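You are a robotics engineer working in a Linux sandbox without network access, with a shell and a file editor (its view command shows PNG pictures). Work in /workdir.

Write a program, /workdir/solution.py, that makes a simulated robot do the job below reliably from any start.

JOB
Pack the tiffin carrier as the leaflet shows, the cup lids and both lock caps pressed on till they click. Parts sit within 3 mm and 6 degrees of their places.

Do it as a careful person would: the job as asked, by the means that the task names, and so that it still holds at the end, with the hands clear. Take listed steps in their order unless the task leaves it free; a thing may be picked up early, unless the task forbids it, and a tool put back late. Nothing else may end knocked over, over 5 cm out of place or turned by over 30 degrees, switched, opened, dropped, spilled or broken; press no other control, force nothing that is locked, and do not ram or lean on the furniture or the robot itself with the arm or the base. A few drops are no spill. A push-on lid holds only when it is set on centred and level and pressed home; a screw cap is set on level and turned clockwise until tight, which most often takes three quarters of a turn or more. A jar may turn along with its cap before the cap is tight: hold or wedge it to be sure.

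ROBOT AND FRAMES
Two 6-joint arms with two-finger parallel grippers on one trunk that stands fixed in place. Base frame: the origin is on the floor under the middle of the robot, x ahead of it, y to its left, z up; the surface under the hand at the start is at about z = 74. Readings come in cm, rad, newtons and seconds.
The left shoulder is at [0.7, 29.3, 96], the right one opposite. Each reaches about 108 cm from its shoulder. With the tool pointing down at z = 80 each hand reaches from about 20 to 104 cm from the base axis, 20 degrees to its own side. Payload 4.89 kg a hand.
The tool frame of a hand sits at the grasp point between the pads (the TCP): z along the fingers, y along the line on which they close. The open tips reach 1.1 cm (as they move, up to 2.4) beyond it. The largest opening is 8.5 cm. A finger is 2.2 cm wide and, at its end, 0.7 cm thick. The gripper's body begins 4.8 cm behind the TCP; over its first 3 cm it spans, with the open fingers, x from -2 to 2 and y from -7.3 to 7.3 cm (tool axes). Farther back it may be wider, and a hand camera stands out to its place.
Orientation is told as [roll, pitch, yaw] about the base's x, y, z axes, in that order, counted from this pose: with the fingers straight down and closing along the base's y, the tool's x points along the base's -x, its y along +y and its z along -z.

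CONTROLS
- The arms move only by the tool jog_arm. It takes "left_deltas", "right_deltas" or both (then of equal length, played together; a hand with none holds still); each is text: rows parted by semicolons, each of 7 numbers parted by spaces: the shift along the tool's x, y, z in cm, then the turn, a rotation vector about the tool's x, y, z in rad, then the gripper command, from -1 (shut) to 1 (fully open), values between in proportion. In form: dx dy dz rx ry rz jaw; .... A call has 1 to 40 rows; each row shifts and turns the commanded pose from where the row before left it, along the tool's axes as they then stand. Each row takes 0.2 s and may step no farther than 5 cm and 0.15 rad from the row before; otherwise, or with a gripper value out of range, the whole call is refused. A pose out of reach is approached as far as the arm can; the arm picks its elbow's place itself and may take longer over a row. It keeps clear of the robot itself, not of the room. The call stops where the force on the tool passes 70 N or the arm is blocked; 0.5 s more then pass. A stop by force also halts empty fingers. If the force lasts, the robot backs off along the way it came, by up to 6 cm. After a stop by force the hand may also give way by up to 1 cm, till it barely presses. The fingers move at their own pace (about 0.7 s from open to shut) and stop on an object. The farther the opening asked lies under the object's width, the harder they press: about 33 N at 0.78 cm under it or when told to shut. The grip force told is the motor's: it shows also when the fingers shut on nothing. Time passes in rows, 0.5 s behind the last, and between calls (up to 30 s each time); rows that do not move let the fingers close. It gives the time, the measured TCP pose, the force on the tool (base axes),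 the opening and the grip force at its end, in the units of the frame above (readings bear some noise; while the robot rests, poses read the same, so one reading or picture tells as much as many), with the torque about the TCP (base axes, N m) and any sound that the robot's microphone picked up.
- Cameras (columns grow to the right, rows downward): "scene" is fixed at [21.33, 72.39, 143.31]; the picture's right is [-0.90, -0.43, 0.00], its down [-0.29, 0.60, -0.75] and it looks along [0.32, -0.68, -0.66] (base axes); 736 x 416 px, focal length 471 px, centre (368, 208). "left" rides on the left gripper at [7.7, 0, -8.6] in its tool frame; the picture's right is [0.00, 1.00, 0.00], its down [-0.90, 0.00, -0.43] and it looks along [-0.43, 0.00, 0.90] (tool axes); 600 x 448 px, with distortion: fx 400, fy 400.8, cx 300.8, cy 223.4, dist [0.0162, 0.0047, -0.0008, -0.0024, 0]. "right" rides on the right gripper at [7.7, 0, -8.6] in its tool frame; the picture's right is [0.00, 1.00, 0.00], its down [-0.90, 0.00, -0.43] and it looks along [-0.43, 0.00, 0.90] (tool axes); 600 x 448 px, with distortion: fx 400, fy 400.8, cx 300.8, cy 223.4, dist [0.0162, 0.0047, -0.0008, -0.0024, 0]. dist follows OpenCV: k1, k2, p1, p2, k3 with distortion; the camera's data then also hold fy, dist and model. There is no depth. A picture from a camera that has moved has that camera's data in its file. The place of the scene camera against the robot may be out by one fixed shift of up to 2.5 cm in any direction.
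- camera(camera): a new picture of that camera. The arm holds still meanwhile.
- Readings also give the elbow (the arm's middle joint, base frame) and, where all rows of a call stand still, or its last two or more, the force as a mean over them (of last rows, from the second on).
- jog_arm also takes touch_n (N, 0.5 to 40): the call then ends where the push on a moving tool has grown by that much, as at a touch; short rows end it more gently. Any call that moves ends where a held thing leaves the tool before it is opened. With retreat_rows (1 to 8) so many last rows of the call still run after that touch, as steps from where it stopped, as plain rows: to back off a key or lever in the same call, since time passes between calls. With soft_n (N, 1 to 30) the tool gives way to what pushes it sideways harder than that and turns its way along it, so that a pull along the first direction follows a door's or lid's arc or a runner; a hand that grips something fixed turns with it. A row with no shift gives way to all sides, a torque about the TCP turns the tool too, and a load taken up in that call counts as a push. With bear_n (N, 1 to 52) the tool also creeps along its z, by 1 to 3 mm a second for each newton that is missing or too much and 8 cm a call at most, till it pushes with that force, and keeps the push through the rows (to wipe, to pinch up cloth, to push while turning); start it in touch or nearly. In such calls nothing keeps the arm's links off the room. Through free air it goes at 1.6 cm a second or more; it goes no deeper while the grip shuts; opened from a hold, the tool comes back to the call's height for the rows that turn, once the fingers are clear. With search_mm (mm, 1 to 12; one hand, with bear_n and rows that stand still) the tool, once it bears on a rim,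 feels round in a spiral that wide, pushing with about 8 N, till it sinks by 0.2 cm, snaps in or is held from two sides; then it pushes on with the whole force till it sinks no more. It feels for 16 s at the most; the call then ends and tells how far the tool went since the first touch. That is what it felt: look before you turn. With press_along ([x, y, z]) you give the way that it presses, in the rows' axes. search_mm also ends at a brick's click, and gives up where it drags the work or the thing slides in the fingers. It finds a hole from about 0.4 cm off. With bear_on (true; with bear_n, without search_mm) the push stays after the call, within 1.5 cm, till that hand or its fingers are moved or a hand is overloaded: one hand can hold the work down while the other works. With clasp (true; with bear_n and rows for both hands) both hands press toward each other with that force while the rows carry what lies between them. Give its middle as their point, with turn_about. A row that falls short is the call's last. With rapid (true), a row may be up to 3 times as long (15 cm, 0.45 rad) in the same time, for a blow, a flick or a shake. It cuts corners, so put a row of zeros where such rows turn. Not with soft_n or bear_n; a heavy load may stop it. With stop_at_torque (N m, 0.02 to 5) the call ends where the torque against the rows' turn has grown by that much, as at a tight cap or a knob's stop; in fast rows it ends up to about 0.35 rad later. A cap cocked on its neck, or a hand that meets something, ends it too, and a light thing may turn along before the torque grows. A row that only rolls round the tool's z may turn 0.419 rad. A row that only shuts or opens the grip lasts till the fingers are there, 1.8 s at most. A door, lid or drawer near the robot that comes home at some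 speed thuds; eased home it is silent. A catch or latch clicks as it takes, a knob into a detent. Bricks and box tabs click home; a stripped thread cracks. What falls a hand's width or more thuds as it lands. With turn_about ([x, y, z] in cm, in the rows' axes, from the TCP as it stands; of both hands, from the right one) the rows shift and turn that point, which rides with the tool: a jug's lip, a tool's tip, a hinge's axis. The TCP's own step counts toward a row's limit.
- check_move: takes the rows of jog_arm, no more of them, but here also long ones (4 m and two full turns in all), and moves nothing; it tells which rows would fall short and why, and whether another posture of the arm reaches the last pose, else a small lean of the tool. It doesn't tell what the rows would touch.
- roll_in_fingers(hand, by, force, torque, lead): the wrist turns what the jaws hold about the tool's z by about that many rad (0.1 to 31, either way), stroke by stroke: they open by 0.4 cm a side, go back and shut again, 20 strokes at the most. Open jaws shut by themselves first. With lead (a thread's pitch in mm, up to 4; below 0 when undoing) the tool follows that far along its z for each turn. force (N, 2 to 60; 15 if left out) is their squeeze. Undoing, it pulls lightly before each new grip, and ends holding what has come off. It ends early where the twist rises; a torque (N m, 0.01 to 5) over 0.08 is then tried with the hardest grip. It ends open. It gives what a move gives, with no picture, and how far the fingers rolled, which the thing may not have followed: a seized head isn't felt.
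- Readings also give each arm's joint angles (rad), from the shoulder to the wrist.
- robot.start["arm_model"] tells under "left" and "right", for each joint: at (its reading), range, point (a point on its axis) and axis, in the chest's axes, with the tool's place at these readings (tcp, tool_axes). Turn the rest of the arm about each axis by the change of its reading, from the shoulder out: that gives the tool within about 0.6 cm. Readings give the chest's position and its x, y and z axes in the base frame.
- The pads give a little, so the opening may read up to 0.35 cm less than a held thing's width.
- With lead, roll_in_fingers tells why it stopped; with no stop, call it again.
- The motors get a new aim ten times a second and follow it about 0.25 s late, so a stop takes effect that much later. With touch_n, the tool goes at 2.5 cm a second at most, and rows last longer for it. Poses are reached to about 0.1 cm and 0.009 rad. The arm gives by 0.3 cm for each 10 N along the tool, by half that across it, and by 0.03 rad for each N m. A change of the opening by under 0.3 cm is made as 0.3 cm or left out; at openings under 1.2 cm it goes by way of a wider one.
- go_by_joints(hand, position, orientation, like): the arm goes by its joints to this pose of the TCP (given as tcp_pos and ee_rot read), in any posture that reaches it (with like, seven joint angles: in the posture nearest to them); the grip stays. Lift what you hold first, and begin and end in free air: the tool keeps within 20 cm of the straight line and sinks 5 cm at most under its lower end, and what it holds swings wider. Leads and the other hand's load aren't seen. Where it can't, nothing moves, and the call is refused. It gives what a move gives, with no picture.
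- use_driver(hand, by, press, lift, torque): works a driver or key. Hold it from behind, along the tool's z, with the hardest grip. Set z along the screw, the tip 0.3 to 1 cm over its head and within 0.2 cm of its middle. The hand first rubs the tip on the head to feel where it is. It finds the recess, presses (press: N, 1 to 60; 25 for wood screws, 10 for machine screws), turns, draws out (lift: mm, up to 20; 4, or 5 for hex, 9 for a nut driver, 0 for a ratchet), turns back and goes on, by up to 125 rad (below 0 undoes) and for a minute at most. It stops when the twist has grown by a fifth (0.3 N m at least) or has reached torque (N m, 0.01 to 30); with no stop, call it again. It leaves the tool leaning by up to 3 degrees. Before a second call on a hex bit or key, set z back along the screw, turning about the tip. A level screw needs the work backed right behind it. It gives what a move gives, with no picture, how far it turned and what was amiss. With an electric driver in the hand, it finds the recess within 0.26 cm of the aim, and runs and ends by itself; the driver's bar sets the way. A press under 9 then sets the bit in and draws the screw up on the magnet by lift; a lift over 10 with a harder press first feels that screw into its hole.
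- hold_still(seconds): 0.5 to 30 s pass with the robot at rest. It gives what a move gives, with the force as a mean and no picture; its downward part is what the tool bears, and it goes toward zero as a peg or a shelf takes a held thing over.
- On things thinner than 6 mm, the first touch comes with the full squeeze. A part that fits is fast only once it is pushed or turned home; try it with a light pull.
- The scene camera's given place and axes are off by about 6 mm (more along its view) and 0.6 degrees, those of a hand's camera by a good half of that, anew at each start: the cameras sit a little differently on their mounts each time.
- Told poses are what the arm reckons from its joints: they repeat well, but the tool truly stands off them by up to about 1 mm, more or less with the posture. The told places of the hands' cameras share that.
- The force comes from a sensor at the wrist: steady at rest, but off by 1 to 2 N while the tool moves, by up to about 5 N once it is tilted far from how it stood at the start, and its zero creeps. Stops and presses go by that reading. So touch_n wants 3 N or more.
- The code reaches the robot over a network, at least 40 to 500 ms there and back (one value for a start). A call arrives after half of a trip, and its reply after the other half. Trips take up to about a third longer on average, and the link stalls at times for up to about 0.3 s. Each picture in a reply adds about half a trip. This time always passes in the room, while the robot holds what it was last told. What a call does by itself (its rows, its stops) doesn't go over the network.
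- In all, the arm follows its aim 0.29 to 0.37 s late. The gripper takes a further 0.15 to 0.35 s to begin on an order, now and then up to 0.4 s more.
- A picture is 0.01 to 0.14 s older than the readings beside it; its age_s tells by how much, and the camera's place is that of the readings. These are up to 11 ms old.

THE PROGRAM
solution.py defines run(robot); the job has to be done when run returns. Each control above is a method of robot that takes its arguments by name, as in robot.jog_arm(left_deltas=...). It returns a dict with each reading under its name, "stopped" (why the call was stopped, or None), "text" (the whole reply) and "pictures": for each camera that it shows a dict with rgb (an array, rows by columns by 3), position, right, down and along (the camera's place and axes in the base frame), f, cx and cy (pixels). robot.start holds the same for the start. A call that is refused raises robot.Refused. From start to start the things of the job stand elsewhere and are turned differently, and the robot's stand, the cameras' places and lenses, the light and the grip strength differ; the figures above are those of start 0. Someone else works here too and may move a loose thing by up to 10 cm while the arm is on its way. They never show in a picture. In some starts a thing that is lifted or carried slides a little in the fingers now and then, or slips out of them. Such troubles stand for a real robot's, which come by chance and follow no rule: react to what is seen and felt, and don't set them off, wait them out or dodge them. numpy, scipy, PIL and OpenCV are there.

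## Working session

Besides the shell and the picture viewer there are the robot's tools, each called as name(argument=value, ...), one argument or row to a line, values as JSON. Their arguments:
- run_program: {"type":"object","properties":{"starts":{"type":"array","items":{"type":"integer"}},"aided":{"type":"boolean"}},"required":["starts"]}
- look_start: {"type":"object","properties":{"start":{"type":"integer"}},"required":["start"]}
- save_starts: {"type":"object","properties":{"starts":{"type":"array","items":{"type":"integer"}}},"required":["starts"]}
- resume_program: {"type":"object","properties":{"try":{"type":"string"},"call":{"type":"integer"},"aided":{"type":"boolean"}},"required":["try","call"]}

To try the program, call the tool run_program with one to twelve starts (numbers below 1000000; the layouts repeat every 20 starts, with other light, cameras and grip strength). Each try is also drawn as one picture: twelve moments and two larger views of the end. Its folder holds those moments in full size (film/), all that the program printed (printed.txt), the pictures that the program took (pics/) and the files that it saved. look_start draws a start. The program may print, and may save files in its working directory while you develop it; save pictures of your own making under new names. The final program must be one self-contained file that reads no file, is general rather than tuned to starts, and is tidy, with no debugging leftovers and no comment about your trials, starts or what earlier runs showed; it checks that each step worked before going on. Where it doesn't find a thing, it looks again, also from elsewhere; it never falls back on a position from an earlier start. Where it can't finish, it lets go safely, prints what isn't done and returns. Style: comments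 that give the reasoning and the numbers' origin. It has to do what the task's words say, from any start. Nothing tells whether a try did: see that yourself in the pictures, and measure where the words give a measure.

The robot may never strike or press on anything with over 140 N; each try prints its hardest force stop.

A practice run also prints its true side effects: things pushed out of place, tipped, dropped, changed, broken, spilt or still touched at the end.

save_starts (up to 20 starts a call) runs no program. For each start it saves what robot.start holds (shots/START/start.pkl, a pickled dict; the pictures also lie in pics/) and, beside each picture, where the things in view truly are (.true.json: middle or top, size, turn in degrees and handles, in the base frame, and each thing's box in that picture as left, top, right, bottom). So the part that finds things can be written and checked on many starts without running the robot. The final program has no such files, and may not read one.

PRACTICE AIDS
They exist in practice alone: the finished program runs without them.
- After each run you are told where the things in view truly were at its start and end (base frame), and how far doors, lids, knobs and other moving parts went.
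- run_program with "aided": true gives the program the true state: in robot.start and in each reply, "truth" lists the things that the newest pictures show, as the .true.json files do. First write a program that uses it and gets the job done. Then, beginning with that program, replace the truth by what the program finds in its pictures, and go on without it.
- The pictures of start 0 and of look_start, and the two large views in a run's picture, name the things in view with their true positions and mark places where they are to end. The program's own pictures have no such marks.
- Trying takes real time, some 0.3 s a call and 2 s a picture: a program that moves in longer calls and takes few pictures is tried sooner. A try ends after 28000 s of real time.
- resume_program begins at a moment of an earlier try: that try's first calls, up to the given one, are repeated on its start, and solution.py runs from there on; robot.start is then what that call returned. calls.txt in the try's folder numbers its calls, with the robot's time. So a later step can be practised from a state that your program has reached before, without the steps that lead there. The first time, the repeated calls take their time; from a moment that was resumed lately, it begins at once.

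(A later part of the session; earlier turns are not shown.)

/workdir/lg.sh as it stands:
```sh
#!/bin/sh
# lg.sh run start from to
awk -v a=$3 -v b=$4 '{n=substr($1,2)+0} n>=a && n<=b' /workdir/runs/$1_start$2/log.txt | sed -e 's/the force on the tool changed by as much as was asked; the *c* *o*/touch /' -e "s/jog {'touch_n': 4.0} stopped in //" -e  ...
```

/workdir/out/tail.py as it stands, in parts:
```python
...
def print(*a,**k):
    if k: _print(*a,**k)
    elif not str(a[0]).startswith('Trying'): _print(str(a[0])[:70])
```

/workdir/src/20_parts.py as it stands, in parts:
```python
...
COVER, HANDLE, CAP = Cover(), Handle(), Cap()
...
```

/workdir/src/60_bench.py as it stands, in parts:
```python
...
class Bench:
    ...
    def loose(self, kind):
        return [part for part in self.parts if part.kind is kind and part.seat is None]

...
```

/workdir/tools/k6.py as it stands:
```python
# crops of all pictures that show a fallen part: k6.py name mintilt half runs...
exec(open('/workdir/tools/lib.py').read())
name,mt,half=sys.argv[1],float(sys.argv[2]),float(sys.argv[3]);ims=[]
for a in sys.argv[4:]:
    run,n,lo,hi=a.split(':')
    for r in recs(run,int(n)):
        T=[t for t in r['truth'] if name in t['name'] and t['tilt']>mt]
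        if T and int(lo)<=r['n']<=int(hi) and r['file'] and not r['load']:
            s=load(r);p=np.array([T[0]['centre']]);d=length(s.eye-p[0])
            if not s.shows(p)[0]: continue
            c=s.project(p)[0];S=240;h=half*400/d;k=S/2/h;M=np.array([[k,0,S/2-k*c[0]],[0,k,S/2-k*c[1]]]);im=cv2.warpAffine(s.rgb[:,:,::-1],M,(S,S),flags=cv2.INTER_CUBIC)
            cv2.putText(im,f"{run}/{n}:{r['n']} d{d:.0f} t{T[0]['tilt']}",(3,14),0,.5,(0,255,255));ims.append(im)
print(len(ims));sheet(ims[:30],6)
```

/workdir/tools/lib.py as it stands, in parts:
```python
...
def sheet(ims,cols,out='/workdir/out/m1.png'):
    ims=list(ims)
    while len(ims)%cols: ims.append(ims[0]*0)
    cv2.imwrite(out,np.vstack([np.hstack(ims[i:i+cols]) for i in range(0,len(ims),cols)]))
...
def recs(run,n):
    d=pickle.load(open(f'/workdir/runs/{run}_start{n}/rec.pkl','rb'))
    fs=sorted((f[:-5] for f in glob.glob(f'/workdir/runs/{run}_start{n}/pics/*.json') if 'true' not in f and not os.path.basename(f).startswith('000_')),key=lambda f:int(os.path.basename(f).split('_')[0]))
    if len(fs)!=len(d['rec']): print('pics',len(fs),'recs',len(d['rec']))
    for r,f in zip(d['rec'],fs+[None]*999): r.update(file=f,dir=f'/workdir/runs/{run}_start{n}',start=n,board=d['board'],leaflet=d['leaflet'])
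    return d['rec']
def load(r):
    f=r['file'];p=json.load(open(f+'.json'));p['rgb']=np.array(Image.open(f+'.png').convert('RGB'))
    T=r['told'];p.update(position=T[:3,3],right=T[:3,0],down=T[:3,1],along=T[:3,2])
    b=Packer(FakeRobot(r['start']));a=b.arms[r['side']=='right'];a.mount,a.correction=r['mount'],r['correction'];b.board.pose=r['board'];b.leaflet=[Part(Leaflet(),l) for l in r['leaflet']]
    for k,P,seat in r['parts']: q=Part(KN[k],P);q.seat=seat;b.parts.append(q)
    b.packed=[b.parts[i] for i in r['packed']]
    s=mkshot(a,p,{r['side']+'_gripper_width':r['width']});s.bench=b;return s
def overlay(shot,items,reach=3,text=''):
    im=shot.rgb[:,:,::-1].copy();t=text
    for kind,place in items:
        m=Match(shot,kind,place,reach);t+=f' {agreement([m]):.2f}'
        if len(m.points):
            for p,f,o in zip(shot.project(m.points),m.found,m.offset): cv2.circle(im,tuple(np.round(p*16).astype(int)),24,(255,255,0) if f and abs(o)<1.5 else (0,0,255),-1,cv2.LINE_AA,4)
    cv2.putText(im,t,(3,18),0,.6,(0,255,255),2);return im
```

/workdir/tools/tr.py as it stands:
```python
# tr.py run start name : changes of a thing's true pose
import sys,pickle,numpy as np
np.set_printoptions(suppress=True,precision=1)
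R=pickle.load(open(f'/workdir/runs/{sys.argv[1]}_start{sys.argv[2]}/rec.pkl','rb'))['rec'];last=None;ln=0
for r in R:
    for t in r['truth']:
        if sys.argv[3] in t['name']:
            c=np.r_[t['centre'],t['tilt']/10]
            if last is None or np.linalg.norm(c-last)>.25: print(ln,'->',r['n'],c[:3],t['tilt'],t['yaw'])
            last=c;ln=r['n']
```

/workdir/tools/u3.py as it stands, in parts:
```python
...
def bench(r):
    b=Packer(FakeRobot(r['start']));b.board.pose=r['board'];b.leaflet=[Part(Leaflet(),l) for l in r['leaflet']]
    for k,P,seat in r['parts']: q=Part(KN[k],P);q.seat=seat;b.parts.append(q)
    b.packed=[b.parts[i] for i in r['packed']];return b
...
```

run_program(
  starts=[218,200,220,221,222,223,224,225,226,227,228,229],
  aided=true,
)

```text
start 218: the program ran to its end; ended at 1576 s after 625 calls; force stops 0; side effects: none; picture: runs/034_start218/film.png
truly, at the start (base frame, cm): tiffin frame middle [74.5, 10.5, 84.4], turned -90.0 degrees; green tiffin tier middle [83.0, 53.7, 77.6], turned 22.0 degrees; cream tiffin tier middle [78.5, 29.0, 77.6], turned 0.0 degrees; pink tiffin tier middle [78.5, -8.0, 77.6], turned 0.0 degrees; dhal cup middle [65.5, 50.0, 76.5], turned -90.0 degrees; dhal cup middle [65.5, 41.5, 76.5], turned -90.0 degrees; roti parcel middle [55.9, 27.3, 76.6], turned -29.0 degrees; roti parcel middle [64.3, 58.7, 75.6], turned 158.0 degrees; vadai fritter middle [52.8, -9.7, 75.5], turned 116.0 degrees; vadai fritter middle [63.8, -29.2, 76.1], turned 150.0 degrees; vadai fritter middle [52.8, -25.5, 75.5], turned 89.0 degrees; vadai fritter middle [53.1, 5.2, 75.6], turned 119.0 degrees; tiffin cover middle [79.5, -25.3, 76.6], turned -90.0 degrees; tiffin handle middle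 [59.5, 10.5, 78.8], turned -90.0 degrees; orange cup lid middle [58.3, 50.0, 75.8], turned -90.0 degrees; orange cup lid middle [58.3, 41.0, 75.8], turned -90.0 degrees
truly, at the end (base frame, cm): tiffin frame middle [74.5, 10.5, 84.4], turned -90.0 degrees; green tiffin tier middle [74.6, 10.6, 78.9], turned -90.0 degrees; cream tiffin tier middle [74.6, 10.5, 83.6], turned -90.0 degrees; pink tiffin tier middle [74.6, 10.5, 88.3], turned -90.0 degrees; tiffin cover middle [74.5, 10.5, 92.0], turned -62.0 degrees; tiffin handle middle [74.5, 10.5, 94.2], turned -90.0 degrees; brass lock cap middle [74.5, 18.5, 93.6], turned 120.0 degrees; brass lock cap middle [74.5, 2.5, 93.6], turned -128.0 degrees
Trying again: the vadai is not seen in the fingers.
The tiffin carrier is packed.

start 200: the program ran to its end; ended at 1416 s after 560 calls; force stops 0; side effects: none; picture: runs/034_start200/film.png
truly, at the start (base frame, cm): tiffin frame middle [69.5, -9.5, 84.4], turned -90.0 degrees; green tiffin tier middle [75.8, 35.0, 77.6], turned -22.0 degrees; cream tiffin tier middle [73.5, 9.0, 77.6], turned 0.0 degrees; pink tiffin tier middle [73.5, -28.0, 77.6], turned 0.0 degrees; dhal cup middle [60.5, 30.0, 76.5], turned -90.0 degrees; dhal cup middle [60.5, 21.5, 76.5], turned -90.0 degrees; roti parcel middle [57.5, 7.3, 76.6], turned 105.0 degrees; roti parcel middle [58.1, 43.8, 75.6], turned -123.0 degrees; vadai fritter middle [47.4, -25.7, 75.1], turned -90.0 degrees; vadai fritter middle [48.3, -41.0, 75.6], turned 12.0 degrees; vadai fritter middle [54.8, -25.1, 76.1], turned 36.0 degrees; vadai fritter middle [56.0, -40.7, 76.1], turned 155.0 degrees; tiffin cover middle [74.5, -45.3, 76.6], turned -90.0 degrees; tiffin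 handle middle [54.5, -9.5, 78.8], turned -90.0 degrees; orange cup lid middle [53.3, 30.0, 75.8], turned -90.0 degrees; orange cup lid middle [53.3, 21.0, 75.8], turned -90.0 degrees
truly, at the end (base frame, cm): tiffin frame middle [69.5, -9.5, 84.4], turned -90.0 degrees; green tiffin tier middle [69.5, -9.4, 78.9], turned -90.0 degrees; cream tiffin tier middle [69.5, -9.5, 83.6], turned 90.0 degrees; pink tiffin tier middle [69.5, -9.6, 88.3], turned 90.0 degrees; roti parcel middle [67.0, -9.5, 83.1], turned 91.0 degrees; roti parcel middle [72.2, -9.5, 83.1], turned 90.0 degrees; vadai fritter middle [72.1, -12.2, 87.3], turned -128.0 degrees; vadai fritter middle [66.9, -12.3, 87.3], turned 79.0 degrees; vadai fritter middle [72.2, -6.9, 87.3], turned -146.0 degrees; tiffin cover middle [69.5, -9.7, 92.0], turned -68.0 degrees; tiffin handle middle [69.5, -9.6, 94.2], turned -90.0 degrees; brass lock cap middle [69.5, -1.5, 93.6], turned 115.0 degrees; brass lock cap middle [69.5, -17.5, 93.6], turned -114.0 degrees; yellow t-shirt middle [66.0, 77.1, 78.4], its own corners (two of the hem, then the upper outer ends) [[67.2, 70.2, 74.1], [66.8, 91.2, 74.9], [72.1, 82.5, 74.1], [71.1, 78.6, 74.1]], the middle of its top edge [73.2, 84.1, 74.1], 14% lying open
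The tiffin carrier is packed.

start 220: the program ran to its end; ended at 1733 s after 612 calls; force stops 0; side effects: none; picture: runs/034_start220/film.png
truly, at the start (base frame, cm): tiffin frame middle [69.5, -9.5, 84.4], turned -90.0 degrees; green tiffin tier middle [75.8, 35.0, 77.6], turned -22.0 degrees; cream tiffin tier middle [73.5, 9.0, 77.6], turned 0.0 degrees; pink tiffin tier middle [73.5, -28.0, 77.6], turned 0.0 degrees; dhal cup middle [60.5, 30.0, 76.5], turned -90.0 degrees; dhal cup middle [60.5, 21.5, 76.5], turned -90.0 degrees; roti parcel middle [57.5, 7.3, 76.6], turned 105.0 degrees; roti parcel middle [58.1, 43.8, 75.6], turned -123.0 degrees; vadai fritter middle [47.4, -25.7, 75.1], turned -90.0 degrees; vadai fritter middle [48.3, -41.0, 75.6], turned 12.0 degrees; vadai fritter middle [54.8, -25.1, 76.1], turned 36.0 degrees; vadai fritter middle [56.0, -40.7, 76.1], turned 155.0 degrees; tiffin cover middle [74.5, -45.3, 76.6], turned -90.0 degrees; tiffin handle middle [54.5, -9.5, 78.8], turned -90.0 degrees; orange cup lid middle [53.3, 30.0, 75.8], turned -90.0 degrees; orange cup lid middle [53.3, 21.0, 75.8], turned -90.0 degrees
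truly, at the end (base frame, cm): tiffin frame middle [69.5, -9.5, 84.4], turned -90.0 degrees; green tiffin tier middle [69.6, -9.4, 78.9], turned -90.0 degrees; cream tiffin tier middle [69.5, -9.4, 83.6], turned -90.0 degrees; pink tiffin tier middle [69.6, -9.5, 88.3], turned 90.0 degrees; roti parcel middle [67.0, -9.3, 83.1], turned 89.0 degrees; roti parcel middle [72.1, -9.4, 83.1], turned 90.0 degrees; vadai fritter middle [72.2, -6.9, 87.3], turned -43.0 degrees; vadai fritter middle [72.2, -12.0, 87.3], turned -17.0 degrees; vadai fritter middle [66.9, -12.1, 87.3], turned -138.0 degrees; tiffin cover middle [69.6, -9.5, 92.0], turned -61.0 degrees; tiffin handle middle [69.6, -9.5, 94.2], turned -90.0 degrees; brass lock cap middle [69.6, -1.5, 93.6], turned 129.0 degrees; brass lock cap middle [69.5, -17.5, 93.6], turned -138.0 degrees
Trying again: the cream tier is no longer under the hand.
Trying again: the cream tier was not where it was expected.
Trying again: the roti parcel was not where it was expected.
The tiffin carrier is packed.

start 221: the program ran to its end; ended at 1453 s after 583 calls; force stops 0; side effects: none; picture: runs/034_start221/film.png
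truly, at the start (base frame, cm): tiffin frame middle [69.5, -4.5, 84.4], turned -90.0 degrees; green tiffin tier middle [80.8, 37.7, 77.6], turned -51.0 degrees; cream tiffin tier middle [72.2, 15.2, 77.6], turned 96.0 degrees; pink tiffin tier middle [73.5, -23.0, 77.6], turned 0.0 degrees; dhal cup middle [57.7, 38.9, 76.5], turned -170.0 degrees; dhal cup middle [52.8, 10.5, 76.5], turned 168.0 degrees; roti parcel middle [52.3, 21.7, 76.6], turned -180.0 degrees; roti parcel middle [60.7, 14.0, 76.6], turned -90.0 degrees; vadai fritter middle [56.3, -45.7, 76.1], turned -61.0 degrees; vadai fritter middle [58.7, -30.0, 76.1], turned -88.0 degrees; vadai fritter middle [60.2, -20.5, 76.1], turned -90.0 degrees; vadai fritter middle [82.5, -11.3, 76.1], turned -109.0 degrees; tiffin cover middle [74.5, -40.3, 76.6], turned -90.0 degrees; tiffin handle middle [54.5, -4.5, 78.8], turned -90.0 degrees; orange cup lid middle [49.3, 38.2, 75.4], turned -41.0 degrees; orange cup lid middle [52.9, 28.6, 75.8], turned 84.0 degrees
truly, at the end (base frame, cm): tiffin frame middle [69.5, -4.5, 84.4], turned -90.0 degrees; green tiffin tier middle [69.5, -4.4, 78.9], turned -90.0 degrees; cream tiffin tier middle [69.4, -4.5, 83.6], turned -90.0 degrees; pink tiffin tier middle [69.4, -4.6, 88.3], turned 90.0 degrees; roti parcel middle [71.9, -4.4, 83.1], turned 90.0 degrees; roti parcel middle [66.9, -4.4, 83.1], turned -90.0 degrees; vadai fritter middle [72.0, -7.2, 87.3], turned -91.0 degrees; vadai fritter middle [72.0, -1.9, 87.3], turned -48.0 degrees; vadai fritter middle [66.7, -1.9, 87.3], turned -146.0 degrees; vadai fritter middle [66.9, -7.2, 87.3], turned 13.0 degrees; tiffin cover middle [69.5, -4.6, 92.0], turned -70.0 degrees; tiffin handle middle [69.4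, -4.5, 94.2], turned -89.0 degrees; brass lock cap middle [69.5, -12.5, 93.6], turned -106.0 degrees
Trying again: the fingers did not get hold of the cover.
The tiffin carrier is packed.

start 222: the program ran to its end; ended at 1919 s after 658 calls; force stops 0; side effects: none; picture: runs/034_start222/film.png
truly, at the start (base frame, cm): tiffin frame middle [82.5, -7.8, 84.4], turned 173.0 degrees; green tiffin tier middle [90.2, 35.2, 77.5], turned -89.0 degrees; cream tiffin tier middle [88.5, 9.0, 77.6], turned 0.0 degrees; pink tiffin tier middle [88.5, -28.0, 77.6], turned 0.0 degrees; dhal cup middle [76.6, 33.3, 76.5], turned 26.0 degrees; dhal cup middle [77.2, 21.0, 76.5], turned 116.0 degrees; roti parcel middle [66.7, 6.0, 76.6], turned 57.0 degrees; roti parcel middle [75.7, 9.0, 76.6], turned -90.0 degrees; vadai fritter middle [68.0, -25.5, 76.1], turned -90.0 degrees; vadai fritter middle [73.9, -25.8, 76.1], turned 89.0 degrees; vadai fritter middle [96.7, -48.2, 76.1], turned -55.0 degrees; vadai fritter middle [67.9, -49.5, 76.1], turned 77.0 degrees; tiffin cover middle [84.7, -44.4, 76.6], turned 90.0 degrees; tiffin handle middle [69.5, -9.5, 78.8], turned -90.0 degrees; orange cup lid middle [64.3, 39.3, 74.8], turned 166.0 degrees; orange cup lid middle [68.0, 24.0, 75.8], turned 170.0 degrees
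truly, at the end (base frame, cm): tiffin frame middle [82.5, -7.8, 84.4], turned 173.0 degrees; green tiffin tier middle [82.6, -7.8, 78.9], turned 172.0 degrees; cream tiffin tier middle [82.6, -7.8, 83.6], turned -7.0 degrees; pink tiffin tier middle [82.7, -7.8, 88.3], turned -7.0 degrees; tiffin cover middle [82.6, -7.8, 92.0], turned 112.0 degrees; tiffin handle middle [82.4, -7.8, 94.2], turned 173.0 degrees; brass lock cap middle [90.5, -8.8, 93.6], turned 156.0 degrees; brass lock cap middle [74.6, -6.8, 93.6], turned 127.0 degrees
Trying again: the roti parcel slipped out of the fingers.
The tiffin carrier is packed.

start 223: the program ran to its end; ended at 1916 s after 666 calls; force stops 0; side effects: none; picture: runs/034_start223/film.png
truly, at the start (base frame, cm): tiffin frame middle [82.7, -12.4, 84.4], turned -10.0 degrees; green tiffin tier middle [83.5, 26.0, 77.6], turned 0.0 degrees; cream tiffin tier middle [83.5, 9.0, 77.6], turned 0.0 degrees; pink tiffin tier middle [84.8, -29.7, 77.6], turned 178.0 degrees; dhal cup middle [79.9, 40.8, 75.5], turned -54.0 degrees; dhal cup middle [70.5, 21.5, 76.5], turned -90.0 degrees; roti parcel middle [60.0, 10.8, 76.6], turned -54.0 degrees; roti parcel middle [69.8, 7.4, 76.6], turned 79.0 degrees; vadai fritter middle [62.1, -43.9, 76.1], turned -31.0 degrees; vadai fritter middle [61.5, -51.5, 76.1], turned 105.0 degrees; vadai fritter middle [70.2, -25.5, 76.1], turned -90.0 degrees; vadai fritter middle [73.4, -41.5, 76.1], turned -154.0 degrees; tiffin cover middle [84.5, -45.3, 76.6], turned -90.0 degrees; tiffin handle middle [64.5, -9.5, 78.8], turned -90.0 degrees; orange cup lid middle [63.3, 30.0, 75.8], turned -90.0 degrees; orange cup lid middle [63.3, 21.0, 75.8],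 turned -90.0 degrees
truly, at the end (base frame, cm): tiffin frame middle [76.8, -8.3, 84.4], turned -14.0 degrees; green tiffin tier middle [76.8, -8.2, 78.9], turned -14.0 degrees; cream tiffin tier middle [76.8, -8.2, 83.6], turned -14.0 degrees; pink tiffin tier middle [76.8, -8.2, 88.3], turned 166.0 degrees; tiffin cover middle [76.8, -8.2, 92.0], turned -64.0 degrees; tiffin handle middle [64.8, -8.6, 76.7], turned -78.0 degrees; brass lock cap middle [74.9, -52.3, 75.8], turned 113.0 degrees; brass lock cap middle [70.4, -50.4, 75.8], turned -10.0 degrees
Trying again: the handle was not where it was expected.
Trying again: no hand can bring the handle to its place.
Trying again: no hand can bring the handle to its place.
Trying again: no hand can bring the handle to its place.
Trying again: a handle is nowhere to be seen.
Trying again: no hand can bring the handle to its place.
Trying again: no hand can bring the handle to its place.
Trying again: no hand can bring the handle to its place.
Trying again: no hand can bring the handle to its place.
Trying again: no hand can bring the handle to its place.
Trying again: no hand can bring the handle to its place.
Giving up: the handle could not be packed. Not packed: handle, lock cap, lock cap.

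start 224: the program ran to its end; ended at 1566 s after 597 calls; force stops 0; side effects: none; picture: runs/034_start224/film.png
truly, at the start (base frame, cm): tiffin frame middle [77.5, -6.1, 84.4], turned -10.0 degrees; green tiffin tier middle [86.5, 33.4, 77.6], turned 140.0 degrees; cream tiffin tier middle [83.5, 14.0, 77.6], turned 0.0 degrees; pink tiffin tier middle [83.5, -23.0, 77.6], turned 0.0 degrees; dhal cup middle [70.5, 35.0, 76.5], turned -90.0 degrees; dhal cup middle [69.9, 47.1, 75.5], turned 106.0 degrees; roti parcel middle [64.0, 17.1, 76.6], turned 83.0 degrees; roti parcel middle [70.7, 14.0, 76.6], turned -90.0 degrees; vadai fritter middle [58.5, -2.0, 75.7], turned -136.0 degrees; vadai fritter middle [57.4, -40.2, 75.1], turned 92.0 degrees; vadai fritter middle [60.5, -20.7, 76.1], turned -113.0 degrees; vadai fritter middle [58.4, -30.2, 75.7], turned -71.0 degrees; tiffin cover middle [84.5, -40.3, 76.6], turned -90.0 degrees; tiffin handle middle [64.5, -4.5, 78.8], turned -90.0 degrees; orange cup lid middle [58.5, 34.4, 75.5], turned 177.0 degrees; orange cup lid middle [68.5, 27.9, 75.8], turned 176.0 degrees
truly, at the end (base frame, cm): tiffin frame middle [77.5, -6.1, 84.4], turned -10.0 degrees; green tiffin tier middle [77.5, -6.0, 78.9], turned 170.0 degrees; cream tiffin tier middle [77.6, -6.0, 83.6], turned -10.0 degrees; pink tiffin tier middle [77.5, -6.0, 88.3], turned -10.0 degrees; roti parcel middle [77.0, -8.5, 83.1], turned -10.0 degrees; roti parcel middle [78.0, -3.4, 83.1], turned 169.0 degrees; vadai fritter middle [74.4, -8.2, 87.3], turned -103.0 degrees; tiffin handle middle [77.5, -6.2, 94.2], turned -10.0 degrees
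Trying again: the roti parcel is no longer under the hand.
Trying again: the roti parcel was not where it was expected.
The tiffin carrier is packed.

start 225: the program ran to its end; ended at 1540 s after 600 calls; force stops 0; side effects: none; picture: runs/034_start225/film.png
truly, at the start (base frame, cm): tiffin frame middle [70.0, 3.5, 84.4], turned -89.0 degrees; green tiffin tier middle [78.1, 45.7, 77.6], turned -85.0 degrees; cream tiffin tier middle [73.6, 22.1, 77.6], turned 1.0 degrees; pink tiffin tier middle [74.5, -14.9, 77.6], turned 1.0 degrees; dhal cup middle [48.2, 43.5, 76.3], turned -5.0 degrees; dhal cup middle [51.7, 21.0, 76.5], turned 141.0 degrees; roti parcel middle [48.8, 11.2, 76.3], turned 83.0 degrees; roti parcel middle [60.9, 23.1, 76.6], turned -92.0 degrees; vadai fritter middle [53.0, -14.1, 76.1], turned -162.0 degrees; vadai fritter middle [50.9, -28.8, 76.1], turned 103.0 degrees; vadai fritter middle [61.1, -12.8, 76.1], turned -89.0 degrees; vadai fritter middle [61.4, -25.1, 76.1], turned -73.0 degrees; tiffin cover middle [75.9, -32.2, 76.6], turned -89.0 degrees; tiffin handle middle [55.0, 3.1, 78.8], turned -89.0 degrees; orange cup lid middle [65.5, 34.6, 75.8], turned 93.0 degrees; orange cup lid middle [49.8, 31.6, 75.8], turned -168.0 degrees
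truly, at the end (base frame, cm): tiffin frame middle [70.1, 3.5, 84.4], turned -88.0 degrees; green tiffin tier middle [70.1, 3.5, 78.9], turned 92.0 degrees; cream tiffin tier middle [70.1, 3.6, 83.6], turned -88.0 degrees; pink tiffin tier middle [70.1, 3.6, 88.3], turned -88.0 degrees; tiffin cover middle [70.1, 3.6, 92.0], turned -57.0 degrees; tiffin handle middle [70.1, 3.6, 94.2], turned -88.0 degrees; brass lock cap middle [70.3, -4.5, 93.6], turned -132.0 degrees; brass lock cap middle [69.8, 11.5, 93.6], turned -156.0 degrees
Trying again: the lock cap was not where it was expected.
The tiffin carrier is packed.

start 226: the program ran to its end; ended at 1561 s after 604 calls; force stops 0; side effects: none; picture: runs/034_start226/film.png
truly, at the start (base frame, cm): tiffin frame middle [79.5, 5.5, 84.4], turned -90.0 degrees; green tiffin tier middle [85.5, 43.6, 77.6], turned 53.0 degrees; cream tiffin tier middle [83.5, 24.0, 77.6], turned 0.0 degrees; pink tiffin tier middle [83.5, -13.0, 77.6], turned 0.0 degrees; dhal cup middle [63.4, 33.7, 76.5], turned 6.0 degrees; dhal cup middle [70.5, 36.5, 76.5], turned -90.0 degrees; roti parcel middle [63.5, 24.0, 76.6], turned -90.0 degrees; roti parcel middle [70.7, 24.0, 76.6], turned -90.0 degrees; vadai fritter middle [58.4, -23.2, 75.6], turned -86.0 degrees; vadai fritter middle [60.2, -33.2, 76.1], turned 160.0 degrees; vadai fritter middle [59.8, 6.3, 76.1], turned -96.0 degrees; vadai fritter middle [57.4, -4.3, 75.1], turned 37.0 degrees; tiffin cover middle [84.5, -30.3, 76.6], turned -90.0 degrees; tiffin handle middle [64.5, 5.5, 78.8], turned -90.0 degrees; orange cup lid middle [67.5, 48.4, 75.8], turned 85.0 degrees; orange cup lid middle [66.1, 58.2, 74.8], turned 83.0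 degrees
truly, at the end (base frame, cm): tiffin frame middle [79.5, 5.5, 84.4], turned -90.0 degrees; green tiffin tier middle [79.5, 5.6, 78.9], turned -90.0 degrees; cream tiffin tier middle [79.5, 5.6, 83.6], turned 90.0 degrees; pink tiffin tier middle [79.5, 5.6, 88.3], turned -90.0 degrees; tiffin cover middle [79.5, 5.7, 92.0], turned -62.0 degrees; tiffin handle middle [79.5, 5.6, 94.2], turned -91.0 degrees; brass lock cap middle [79.5, 13.5, 93.6], turned 151.0 degrees; brass lock cap middle [79.5, -2.5, 93.6], turned -140.0 degrees
The tiffin carrier is packed.

start 227: the program ran to its end; ended at 2076 s after 729 calls; force stops 0; side effects: none; picture: runs/034_start227/film.png
truly, at the start (base frame, cm): tiffin frame middle [75.1, -3.9, 84.4], turned -89.0 degrees; green tiffin tier middle [78.4, 31.7, 77.6], turned 1.0 degrees; cream tiffin tier middle [82.2, 16.0, 77.6], turned -3.0 degrees; pink tiffin tier middle [79.4, -22.3, 77.6], turned 1.0 degrees; dhal cup middle [65.3, 35.4, 76.5], turned -89.0 degrees; dhal cup middle [65.5, 26.9, 76.5], turned -89.0 degrees; roti parcel middle [55.7, 15.7, 76.6], turned 36.0 degrees; roti parcel middle [66.8, 16.8, 76.6], turned -138.0 degrees; vadai fritter middle [53.6, -1.6, 75.6], turned -64.0 degrees; vadai fritter middle [56.5, -32.6, 76.1], turned -84.0 degrees; vadai fritter middle [59.0, -24.2, 76.1], turned 171.0 degrees; vadai fritter middle [66.2, -27.5, 76.1], turned -89.0 degrees; tiffin cover middle [80.7, -39.6, 76.6], turned -89.0 degrees; tiffin handle middle [60.1, -4.2, 78.8], turned -89.0 degrees; orange cup lid middle [56.3, 41.0, 75.4], turned 161.0 degrees; orange cup lid middle [54.8, 25.8, 75.8], turned -66.0 degrees
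truly, at the end (base frame, cm): tiffin frame middle [75.2, -4.0, 84.4], turned -90.0 degrees; green tiffin tier middle [75.1, -4.0, 78.9], turned -90.0 degrees; cream tiffin tier middle [75.1, -4.0, 83.6], turned -90.0 degrees; pink tiffin tier middle [75.1, -4.0, 88.3], turned -90.0 degrees; tiffin cover middle [75.0, -4.0, 92.0], turned -72.0 degrees; tiffin handle middle [75.2, -4.0, 94.2], turned -90.0 degrees; brass lock cap middle [75.2, 4.0, 93.6], turned 148.0 degrees; brass lock cap middle [75.2, -12.0, 93.6], turned -114.0 degrees
Trying again: the green tier slipped out of the fingers.
Trying again: the dhal cup was not where it was expected.
Trying again: the lock cap does not go into its place.
The tiffin carrier is packed.

start 228: the program ran to its end; ended at 1424 s after 586 calls; force stops 0; side effects: none; picture: runs/034_start228/film.png
truly, at the start (base frame, cm): tiffin frame middle [79.5, -9.5, 84.4], turned -90.0 degrees; green tiffin tier middle [92.6, 25.9, 77.6], turned 179.0 degrees; cream tiffin tier middle [83.5, 9.0, 77.6], turned 0.0 degrees; pink tiffin tier middle [83.5, -28.0, 77.6], turned 0.0 degrees; dhal cup middle [81.1, 41.9, 75.5], turned -30.0 degrees; dhal cup middle [72.7, 28.2, 76.5], turned 63.0 degrees; roti parcel middle [64.4, 18.3, 76.6], turned -10.0 degrees; roti parcel middle [70.7, 9.0, 76.6], turned -90.0 degrees; vadai fritter middle [58.1, -46.0, 75.6], turned 179.0 degrees; vadai fritter middle [69.9, -40.4, 76.1], turned 149.0 degrees; vadai fritter middle [57.8, -13.3, 75.5], turned 38.0 degrees; vadai fritter middle [70.2, -33.0, 76.1], turned -90.0 degrees; tiffin cover middle [83.1, -46.1, 76.6], turned -162.0 degrees; tiffin handle middle [64.5, -9.5, 78.8], turned -90.0 degrees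; orange cup lid middle [61.8, 36.7, 75.3], turned -171.0 degrees; orange cup lid middle [63.3, 26.9, 75.8], turned 180.0 degrees
truly, at the end (base frame, cm): tiffin frame middle [79.5, -9.6, 84.4], turned -89.0 degrees; green tiffin tier middle [79.5, -9.7, 78.9], turned 91.0 degrees; cream tiffin tier middle [79.4, -9.6, 83.6], turned 91.0 degrees; pink tiffin tier middle [79.4, -9.6, 88.3], turned -89.0 degrees; roti parcel middle [76.9, -9.7, 83.1], turned -89.0 degrees; tiffin cover middle [79.4, -9.6, 92.0], turned -129.0 degrees; tiffin handle middle [79.4, -9.6, 94.2], turned -89.0 degrees; brass lock cap middle [79.4, -1.6, 93.6], turned 137.0 degrees
The tiffin carrier is packed.

start 229: the program ran to its end; ended at 1894 s after 652 calls; force stops 0; side effects: none; picture: runs/034_start229/film.png
truly, at the start (base frame, cm): tiffin frame middle [75.8, 13.4, 84.4], turned 0.0 degrees; green tiffin tier middle [83.4, 51.1, 77.6], turned 116.0 degrees; cream tiffin tier middle [78.5, 29.0, 77.6], turned 0.0 degrees; pink tiffin tier middle [78.5, -8.0, 77.6], turned 0.0 degrees; dhal cup middle [65.5, 50.0, 76.5], turned -90.0 degrees; dhal cup middle [65.5, 41.5, 76.5], turned -90.0 degrees; roti parcel middle [53.4, 27.4, 76.4], turned 78.0 degrees; roti parcel middle [65.7, 29.0, 76.6], turned -90.0 degrees; vadai fritter middle [53.7, 7.9, 75.7], turned -17.0 degrees; vadai fritter middle [52.5, -29.5, 75.3], turned -133.0 degrees; vadai fritter middle [60.9, -27.6, 76.1], turned -108.0 degrees; vadai fritter middle [55.2, -11.6, 76.1], turned 166.0 degrees; tiffin cover middle [79.5, -25.3, 76.6], turned -90.0 degrees; tiffin handle middle [59.5, 10.5, 78.8], turned -90.0 degrees; orange cup lid middle [56.3, 53.8, 75.6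], turned 9.0 degrees; orange cup lid middle [54.8, 43.5, 75.8], turned 155.0 degrees
truly, at the end (base frame, cm): tiffin frame middle [75.8, 13.4, 84.4], turned -1.0 degrees; green tiffin tier middle [75.8, 13.4, 78.9], turned 180.0 degrees; cream tiffin tier middle [75.8, 13.5, 83.6], turned -1.0 degrees; pink tiffin tier middle [75.9, 13.5, 88.3], turned 0.0 degrees; tiffin cover middle [75.8, 13.5, 92.0], turned -55.0 degrees; tiffin handle middle [75.7, 13.5, 94.2], turned -1.0 degrees; brass lock cap middle [83.8, 13.3, 93.6], turned -63.0 degrees; brass lock cap middle [67.8, 13.5, 93.6], turned -156.0 degrees
Trying again: the lock cap was not where it was expected.
Trying again: the lock cap slipped out of the fingers.
The tiffin carrier is packed.
```

```bash
cd /workdir; export OMP_NUM_THREADS=1 OPENBLAS_NUM_THREADS=1; python3 tools/dr.py 034; python3 tools/tr.py 034 223 handle | head -20; python3 tools/tr.py 034 223 frame | head; cat tools/t14.py
```

```text
## 200 The tiffin carrier is packed.
## 218 The tiffin carrier is packed.
       446 is not seen in the fingers
## 220 The tiffin carrier is packed.
       193 is no longer under the hand; 209 was not where it was expected
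  249 slip roti [73.2 13.4 90.7]  -> (array([71.5, 16.7, 76.6]), 0)
       264 was not where it was expected
## 221 The tiffin carrier is packed.
       458 the fingers did not get hold of th
## 222 The tiffin carrier is packed.
  258 slip roti [75.8  9.  84.4]  -> (array([75.7,  9. , 76.6]), 0)
       265 slipped out of the fingers
## 223 Giving up: the handle could not be packe
  498 slip handle [64.  -9.7 87.5]  -> (array([64.8, -8.6, 76.7]), 84)
       513 was not where it was expected; 517 no hand can bring to its place x3; 615 a handle is nowhere to be seen; 645 no hand can bring to its place x6
## 224 The tiffin carrier is packed.
       224 is no longer under the hand; 263 was not where it was expected
  552 slip lock [83.1 -6.6 99.7]  -> None
## 225 The tiffin carrier is packed.
  544 slip lock [50.1 16.2 86.9]  -> None
       559 was not where it was expected
## 226 The tiffin carrier is packed.
  154 slip cup [82.8  5.7 83.8]  -> (array([82.9,  5.6, 79.6]), 0)
## 227 The tiffin carrier is packed.
  66 slip green [78.2 38.5 84.7]  -> (array([78.3, 32.4, 77.6]), 0)
       73 slipped out of the fingers
  135 slip dhal [65.4 21.6 87.7]  -> (array([65.4, 24.9, 76.5]), 0)
       150 was not where it was expected; 620 does not go into its place
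## 228 The tiffin carrier is packed.
## 229 The tiffin carrier is packed.
  568 slip lock [65.2  3.7 82.7]  -> None
       583 was not where it was expected
  602 slip lock [67.5  2.1 82.4]  -> None
       611 slipped out of the fingers
0 -> 3 [64.5 -9.5 78.8] 0 -90.0
494 -> 503 [64.8 -8.6 76.7] 84 -78.0
0 -> 3 [ 82.7 -12.4  84.4] 0 -10.0
53 -> 55 [76.8 -8.3 84.4] 0 -14.0
exec(open('/workdir/tools/lib.py').read())
run=sys.argv[1];name=sys.argv[2];k=KN[name]
for n in map(int,sys.argv[3:]):
    R=recs(run,n)
    for i,r in enumerate(R[:-2]):
        if r['load']==name and 'hover' in r['where'] and not R[i+1]['load']:
            q=R[i+2];tool=r['told']@inverse(r['mount']);m=moved(tool@r['hold'],k.middle)
            def tr(rr):
                c=[t for t in rr['truth'] if TN[name] in t['name']];return min(c,key=lambda t:length((m-t['centre'])[:2])) if c else None
            a,b=tr(r),tr(q);top=[p for p in (r['parts'][j] for j in r['packed']) if 'tier' in p[0]][-1]
            T=[t for t in q['truth']+r['truth'] if TN[top[0]] in t['name']]
            if not(a and b and T): continue
            F=r['parts'][r['packed'][0]][1];Ft=upright(T[0]['centre'],yaw_of(F)+((T[0]['yaw']-yaw_of(F)+45)%90-45));l=moved(inverse(Ft),b['centre'])
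            seats=np.array({'vadai':VADAI_SEATS,'roti parcel':[(0,2.47),(0,-2.47)]}.get(name,CUP_SEATS));s=seats[length(seats-l[:2],axis=1).argmin()];e=Ft[:2,:2]@(l[:2]-s)
            ax,ay=unit(tool[:2,0]),unit(tool[:2,1]);d=(np.array(b['centre'])-a['centre'])[:2];out=Ft[:2,:2]@unit(s)
            print(n,r['n'],f"lean {math.degrees(math.asin(tool[2,0])):.0f} final err tool xy {e@ax:+.2f} {e@ay:+.2f} |{length(e):.2f}| moved since hover {d@ax:+.2f} {d@ay:+.2f} outward {out@ax:+.1f} {out@ay:+.1f} tilt {a['tilt']} {b['tilt']}")
```

```bash
cd /workdir; ./lg.sh 034 223 490 530 190 | head -50
```

```text
[491 1218s] measure handle [64.61 -9.5 78.85] sc 0.90 tilt 0 err[0.11 -0. 0.05] tilt 0/0 dyaw -0.2
[491 1218s] carry right cost 9.3 g3.5 pick 3.2/3.97 put 2.6/3.97 lean 32,32 to [76.97 -8.21 90.43]
[498 1234s] jog {} stopped in row 8 (right: the held thing left the tool; the commanded pose is now the tcp [63.96, -9.68, 87.55] F [0.9, -1.6, -2.1] w 0.0
[498 1234s] ! pick the handle slipped out of the fingers
[505 1247s] measure handle None
[509 1255s] measure handle None
[509 1255s] search handle
[513 1263s] ! carry the handle was not where it was expected
[513 1263s] ! attempt the handle was not where it was expected
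[513 1263s] ATTEMPT handle [0. 0. 15.3]
[517 1278s] measure handle [64.85 -8.53 77.] sc 0.58 tilt 90 err[0.05 0.07 0.3] tilt 90/84 dyaw -0.2
[517 1278s] plan_relay
[517 1278s] ! plan_relay no hand can bring the handle to its place
[517 1278s] ! attempt no hand can bring the handle to its place
[517 1278s] ATTEMPT handle [0. 0. 15.3]
[521 1315s] measure handle [64.85 -8.51 77.05] sc 0.59 tilt 90 err[0.05 0.09 0.35] tilt 90/84 dyaw -0.1
[521 1315s] plan_relay
[521 1315s] ! plan_relay no hand can bring the handle to its place
[521 1315s] ! attempt no hand can bring the handle to its place
[521 1315s] ATTEMPT handle [0. 0. 15.3]
[525 1352s] measure handle [64.86 -8.52 77.] sc 0.59 tilt 90 err[0.06 0.08 0.3] tilt 90/84 dyaw -0.2
[525 1352s] plan_relay
[525 1352s] ! plan_relay no hand can bring the handle to its place
[525 1352s] ! attempt no hand can bring the handle to its place
[525 1352s] ATTEMPT handle [0. 0. 15.3]
[529 1390s] measure handle None
```

```bash
cd /workdir; export OMP_NUM_THREADS=1 OPENBLAS_NUM_THREADS=1; cat > tools/u4.py <<'E'
exec(open('/workdir/tools/lib.py').read())
R=recs('034',223);ims=[]
for r in [r for r in R if 514<=r['n']<=521 and r['file']][:4]:
    s=load(r);p=s.bench.loose(HANDLE)[0];ims.append(overlay(s,[(HANDLE,p.pose)],text=str(r['n'])))
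    print(r['n'],p.pose)
sheet(ims,2)
E
python3 tools/u4.py | tail -5
```

```text
 [ 0.    0.    0.    1.  ]]
521 [[-0.2  -0.    0.98 61.08]
 [ 0.98  0.    0.2  -9.32]
 [-0.    1.    0.   77.  ]
 [ 0.    0.    0.    1.  ]]
```

View /workdir/out/m1.png

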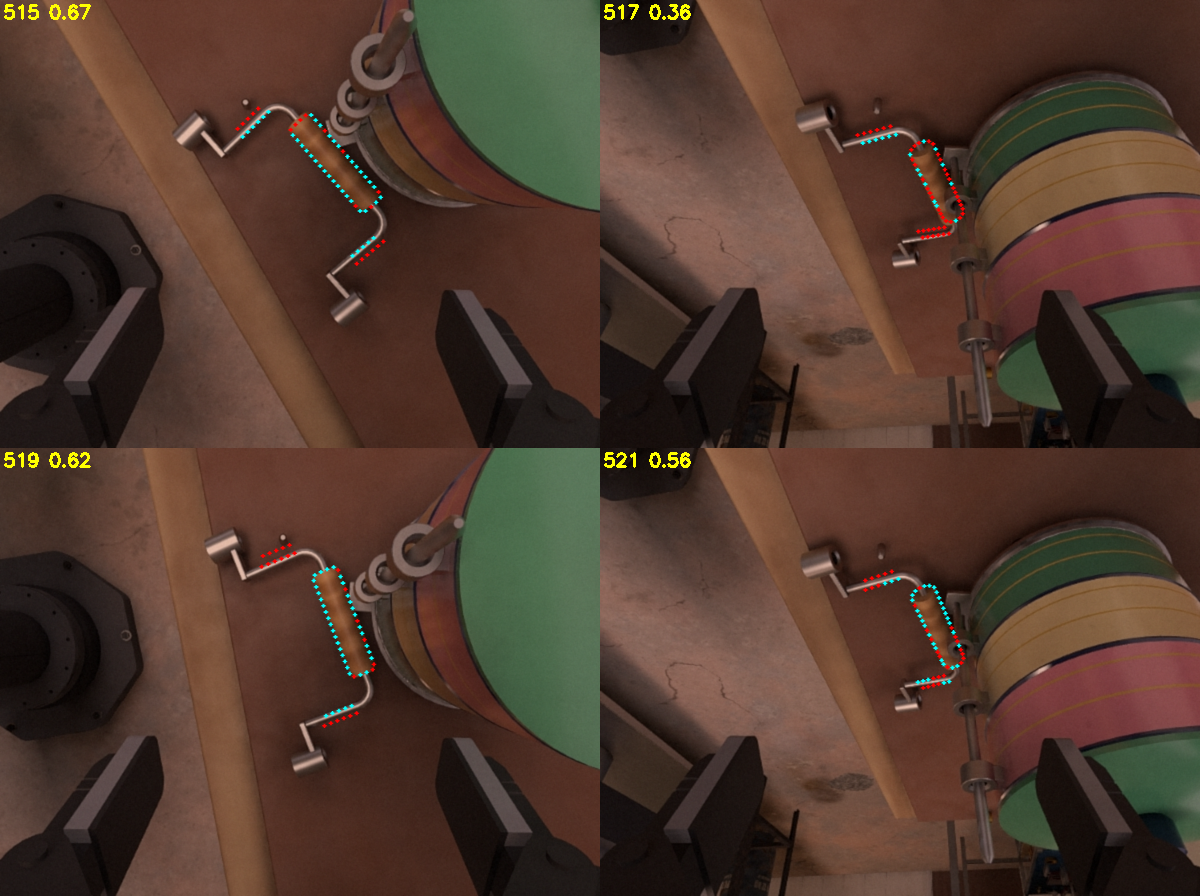

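```bash
cd /workdir; export OMP_NUM_THREADS=1 OPENBLAS_NUM_THREADS=1; cat > tools/u5.py <<'E'
exec(open('/workdir/tools/lib.py').read())
ims=[];c=0
for d in sorted(glob.glob('/workdir/runs/03[0-4]_start*')):
    run,n=os.path.basename(d).split('_start');D=pickle.load(open(d+'/rec.pkl','rb'))['rec']
    L=[(r['n'],t['tilt'],t['centre'],r['where'][-3]) for r in D for t in r['truth'] if 'handle' in t['name'] and t['tilt']>30 and not r['load']]
    if L: print(run,n,len(L),L[0],[l[0] for l in L if l[3]=='find'][:8])
E
python3 tools/u5.py; python3 tools/k6.py handle 60 11 034:223:500:545 033:218:0:999
```

```text
033 211 56 (174, 90, [40.9, 48.5, 0.9], 'find') [174, 176, 194, 196, 214, 216, 234, 236]
033 213 32 (505, 43, [69.7, 5.3, 78.4], 'find') [505, 507, 510, 512, 514, 516, 518, 520]
033 218 33 (507, 81, [64.7, -1.6, 76.5], 'find') [507, 509, 511, 513, 518, 520, 522, 524]
034 223 78 (503, 84, [64.8, -8.6, 76.7], 'find') [503, 505, 507, 509, 515, 517, 519, 521]
53
```

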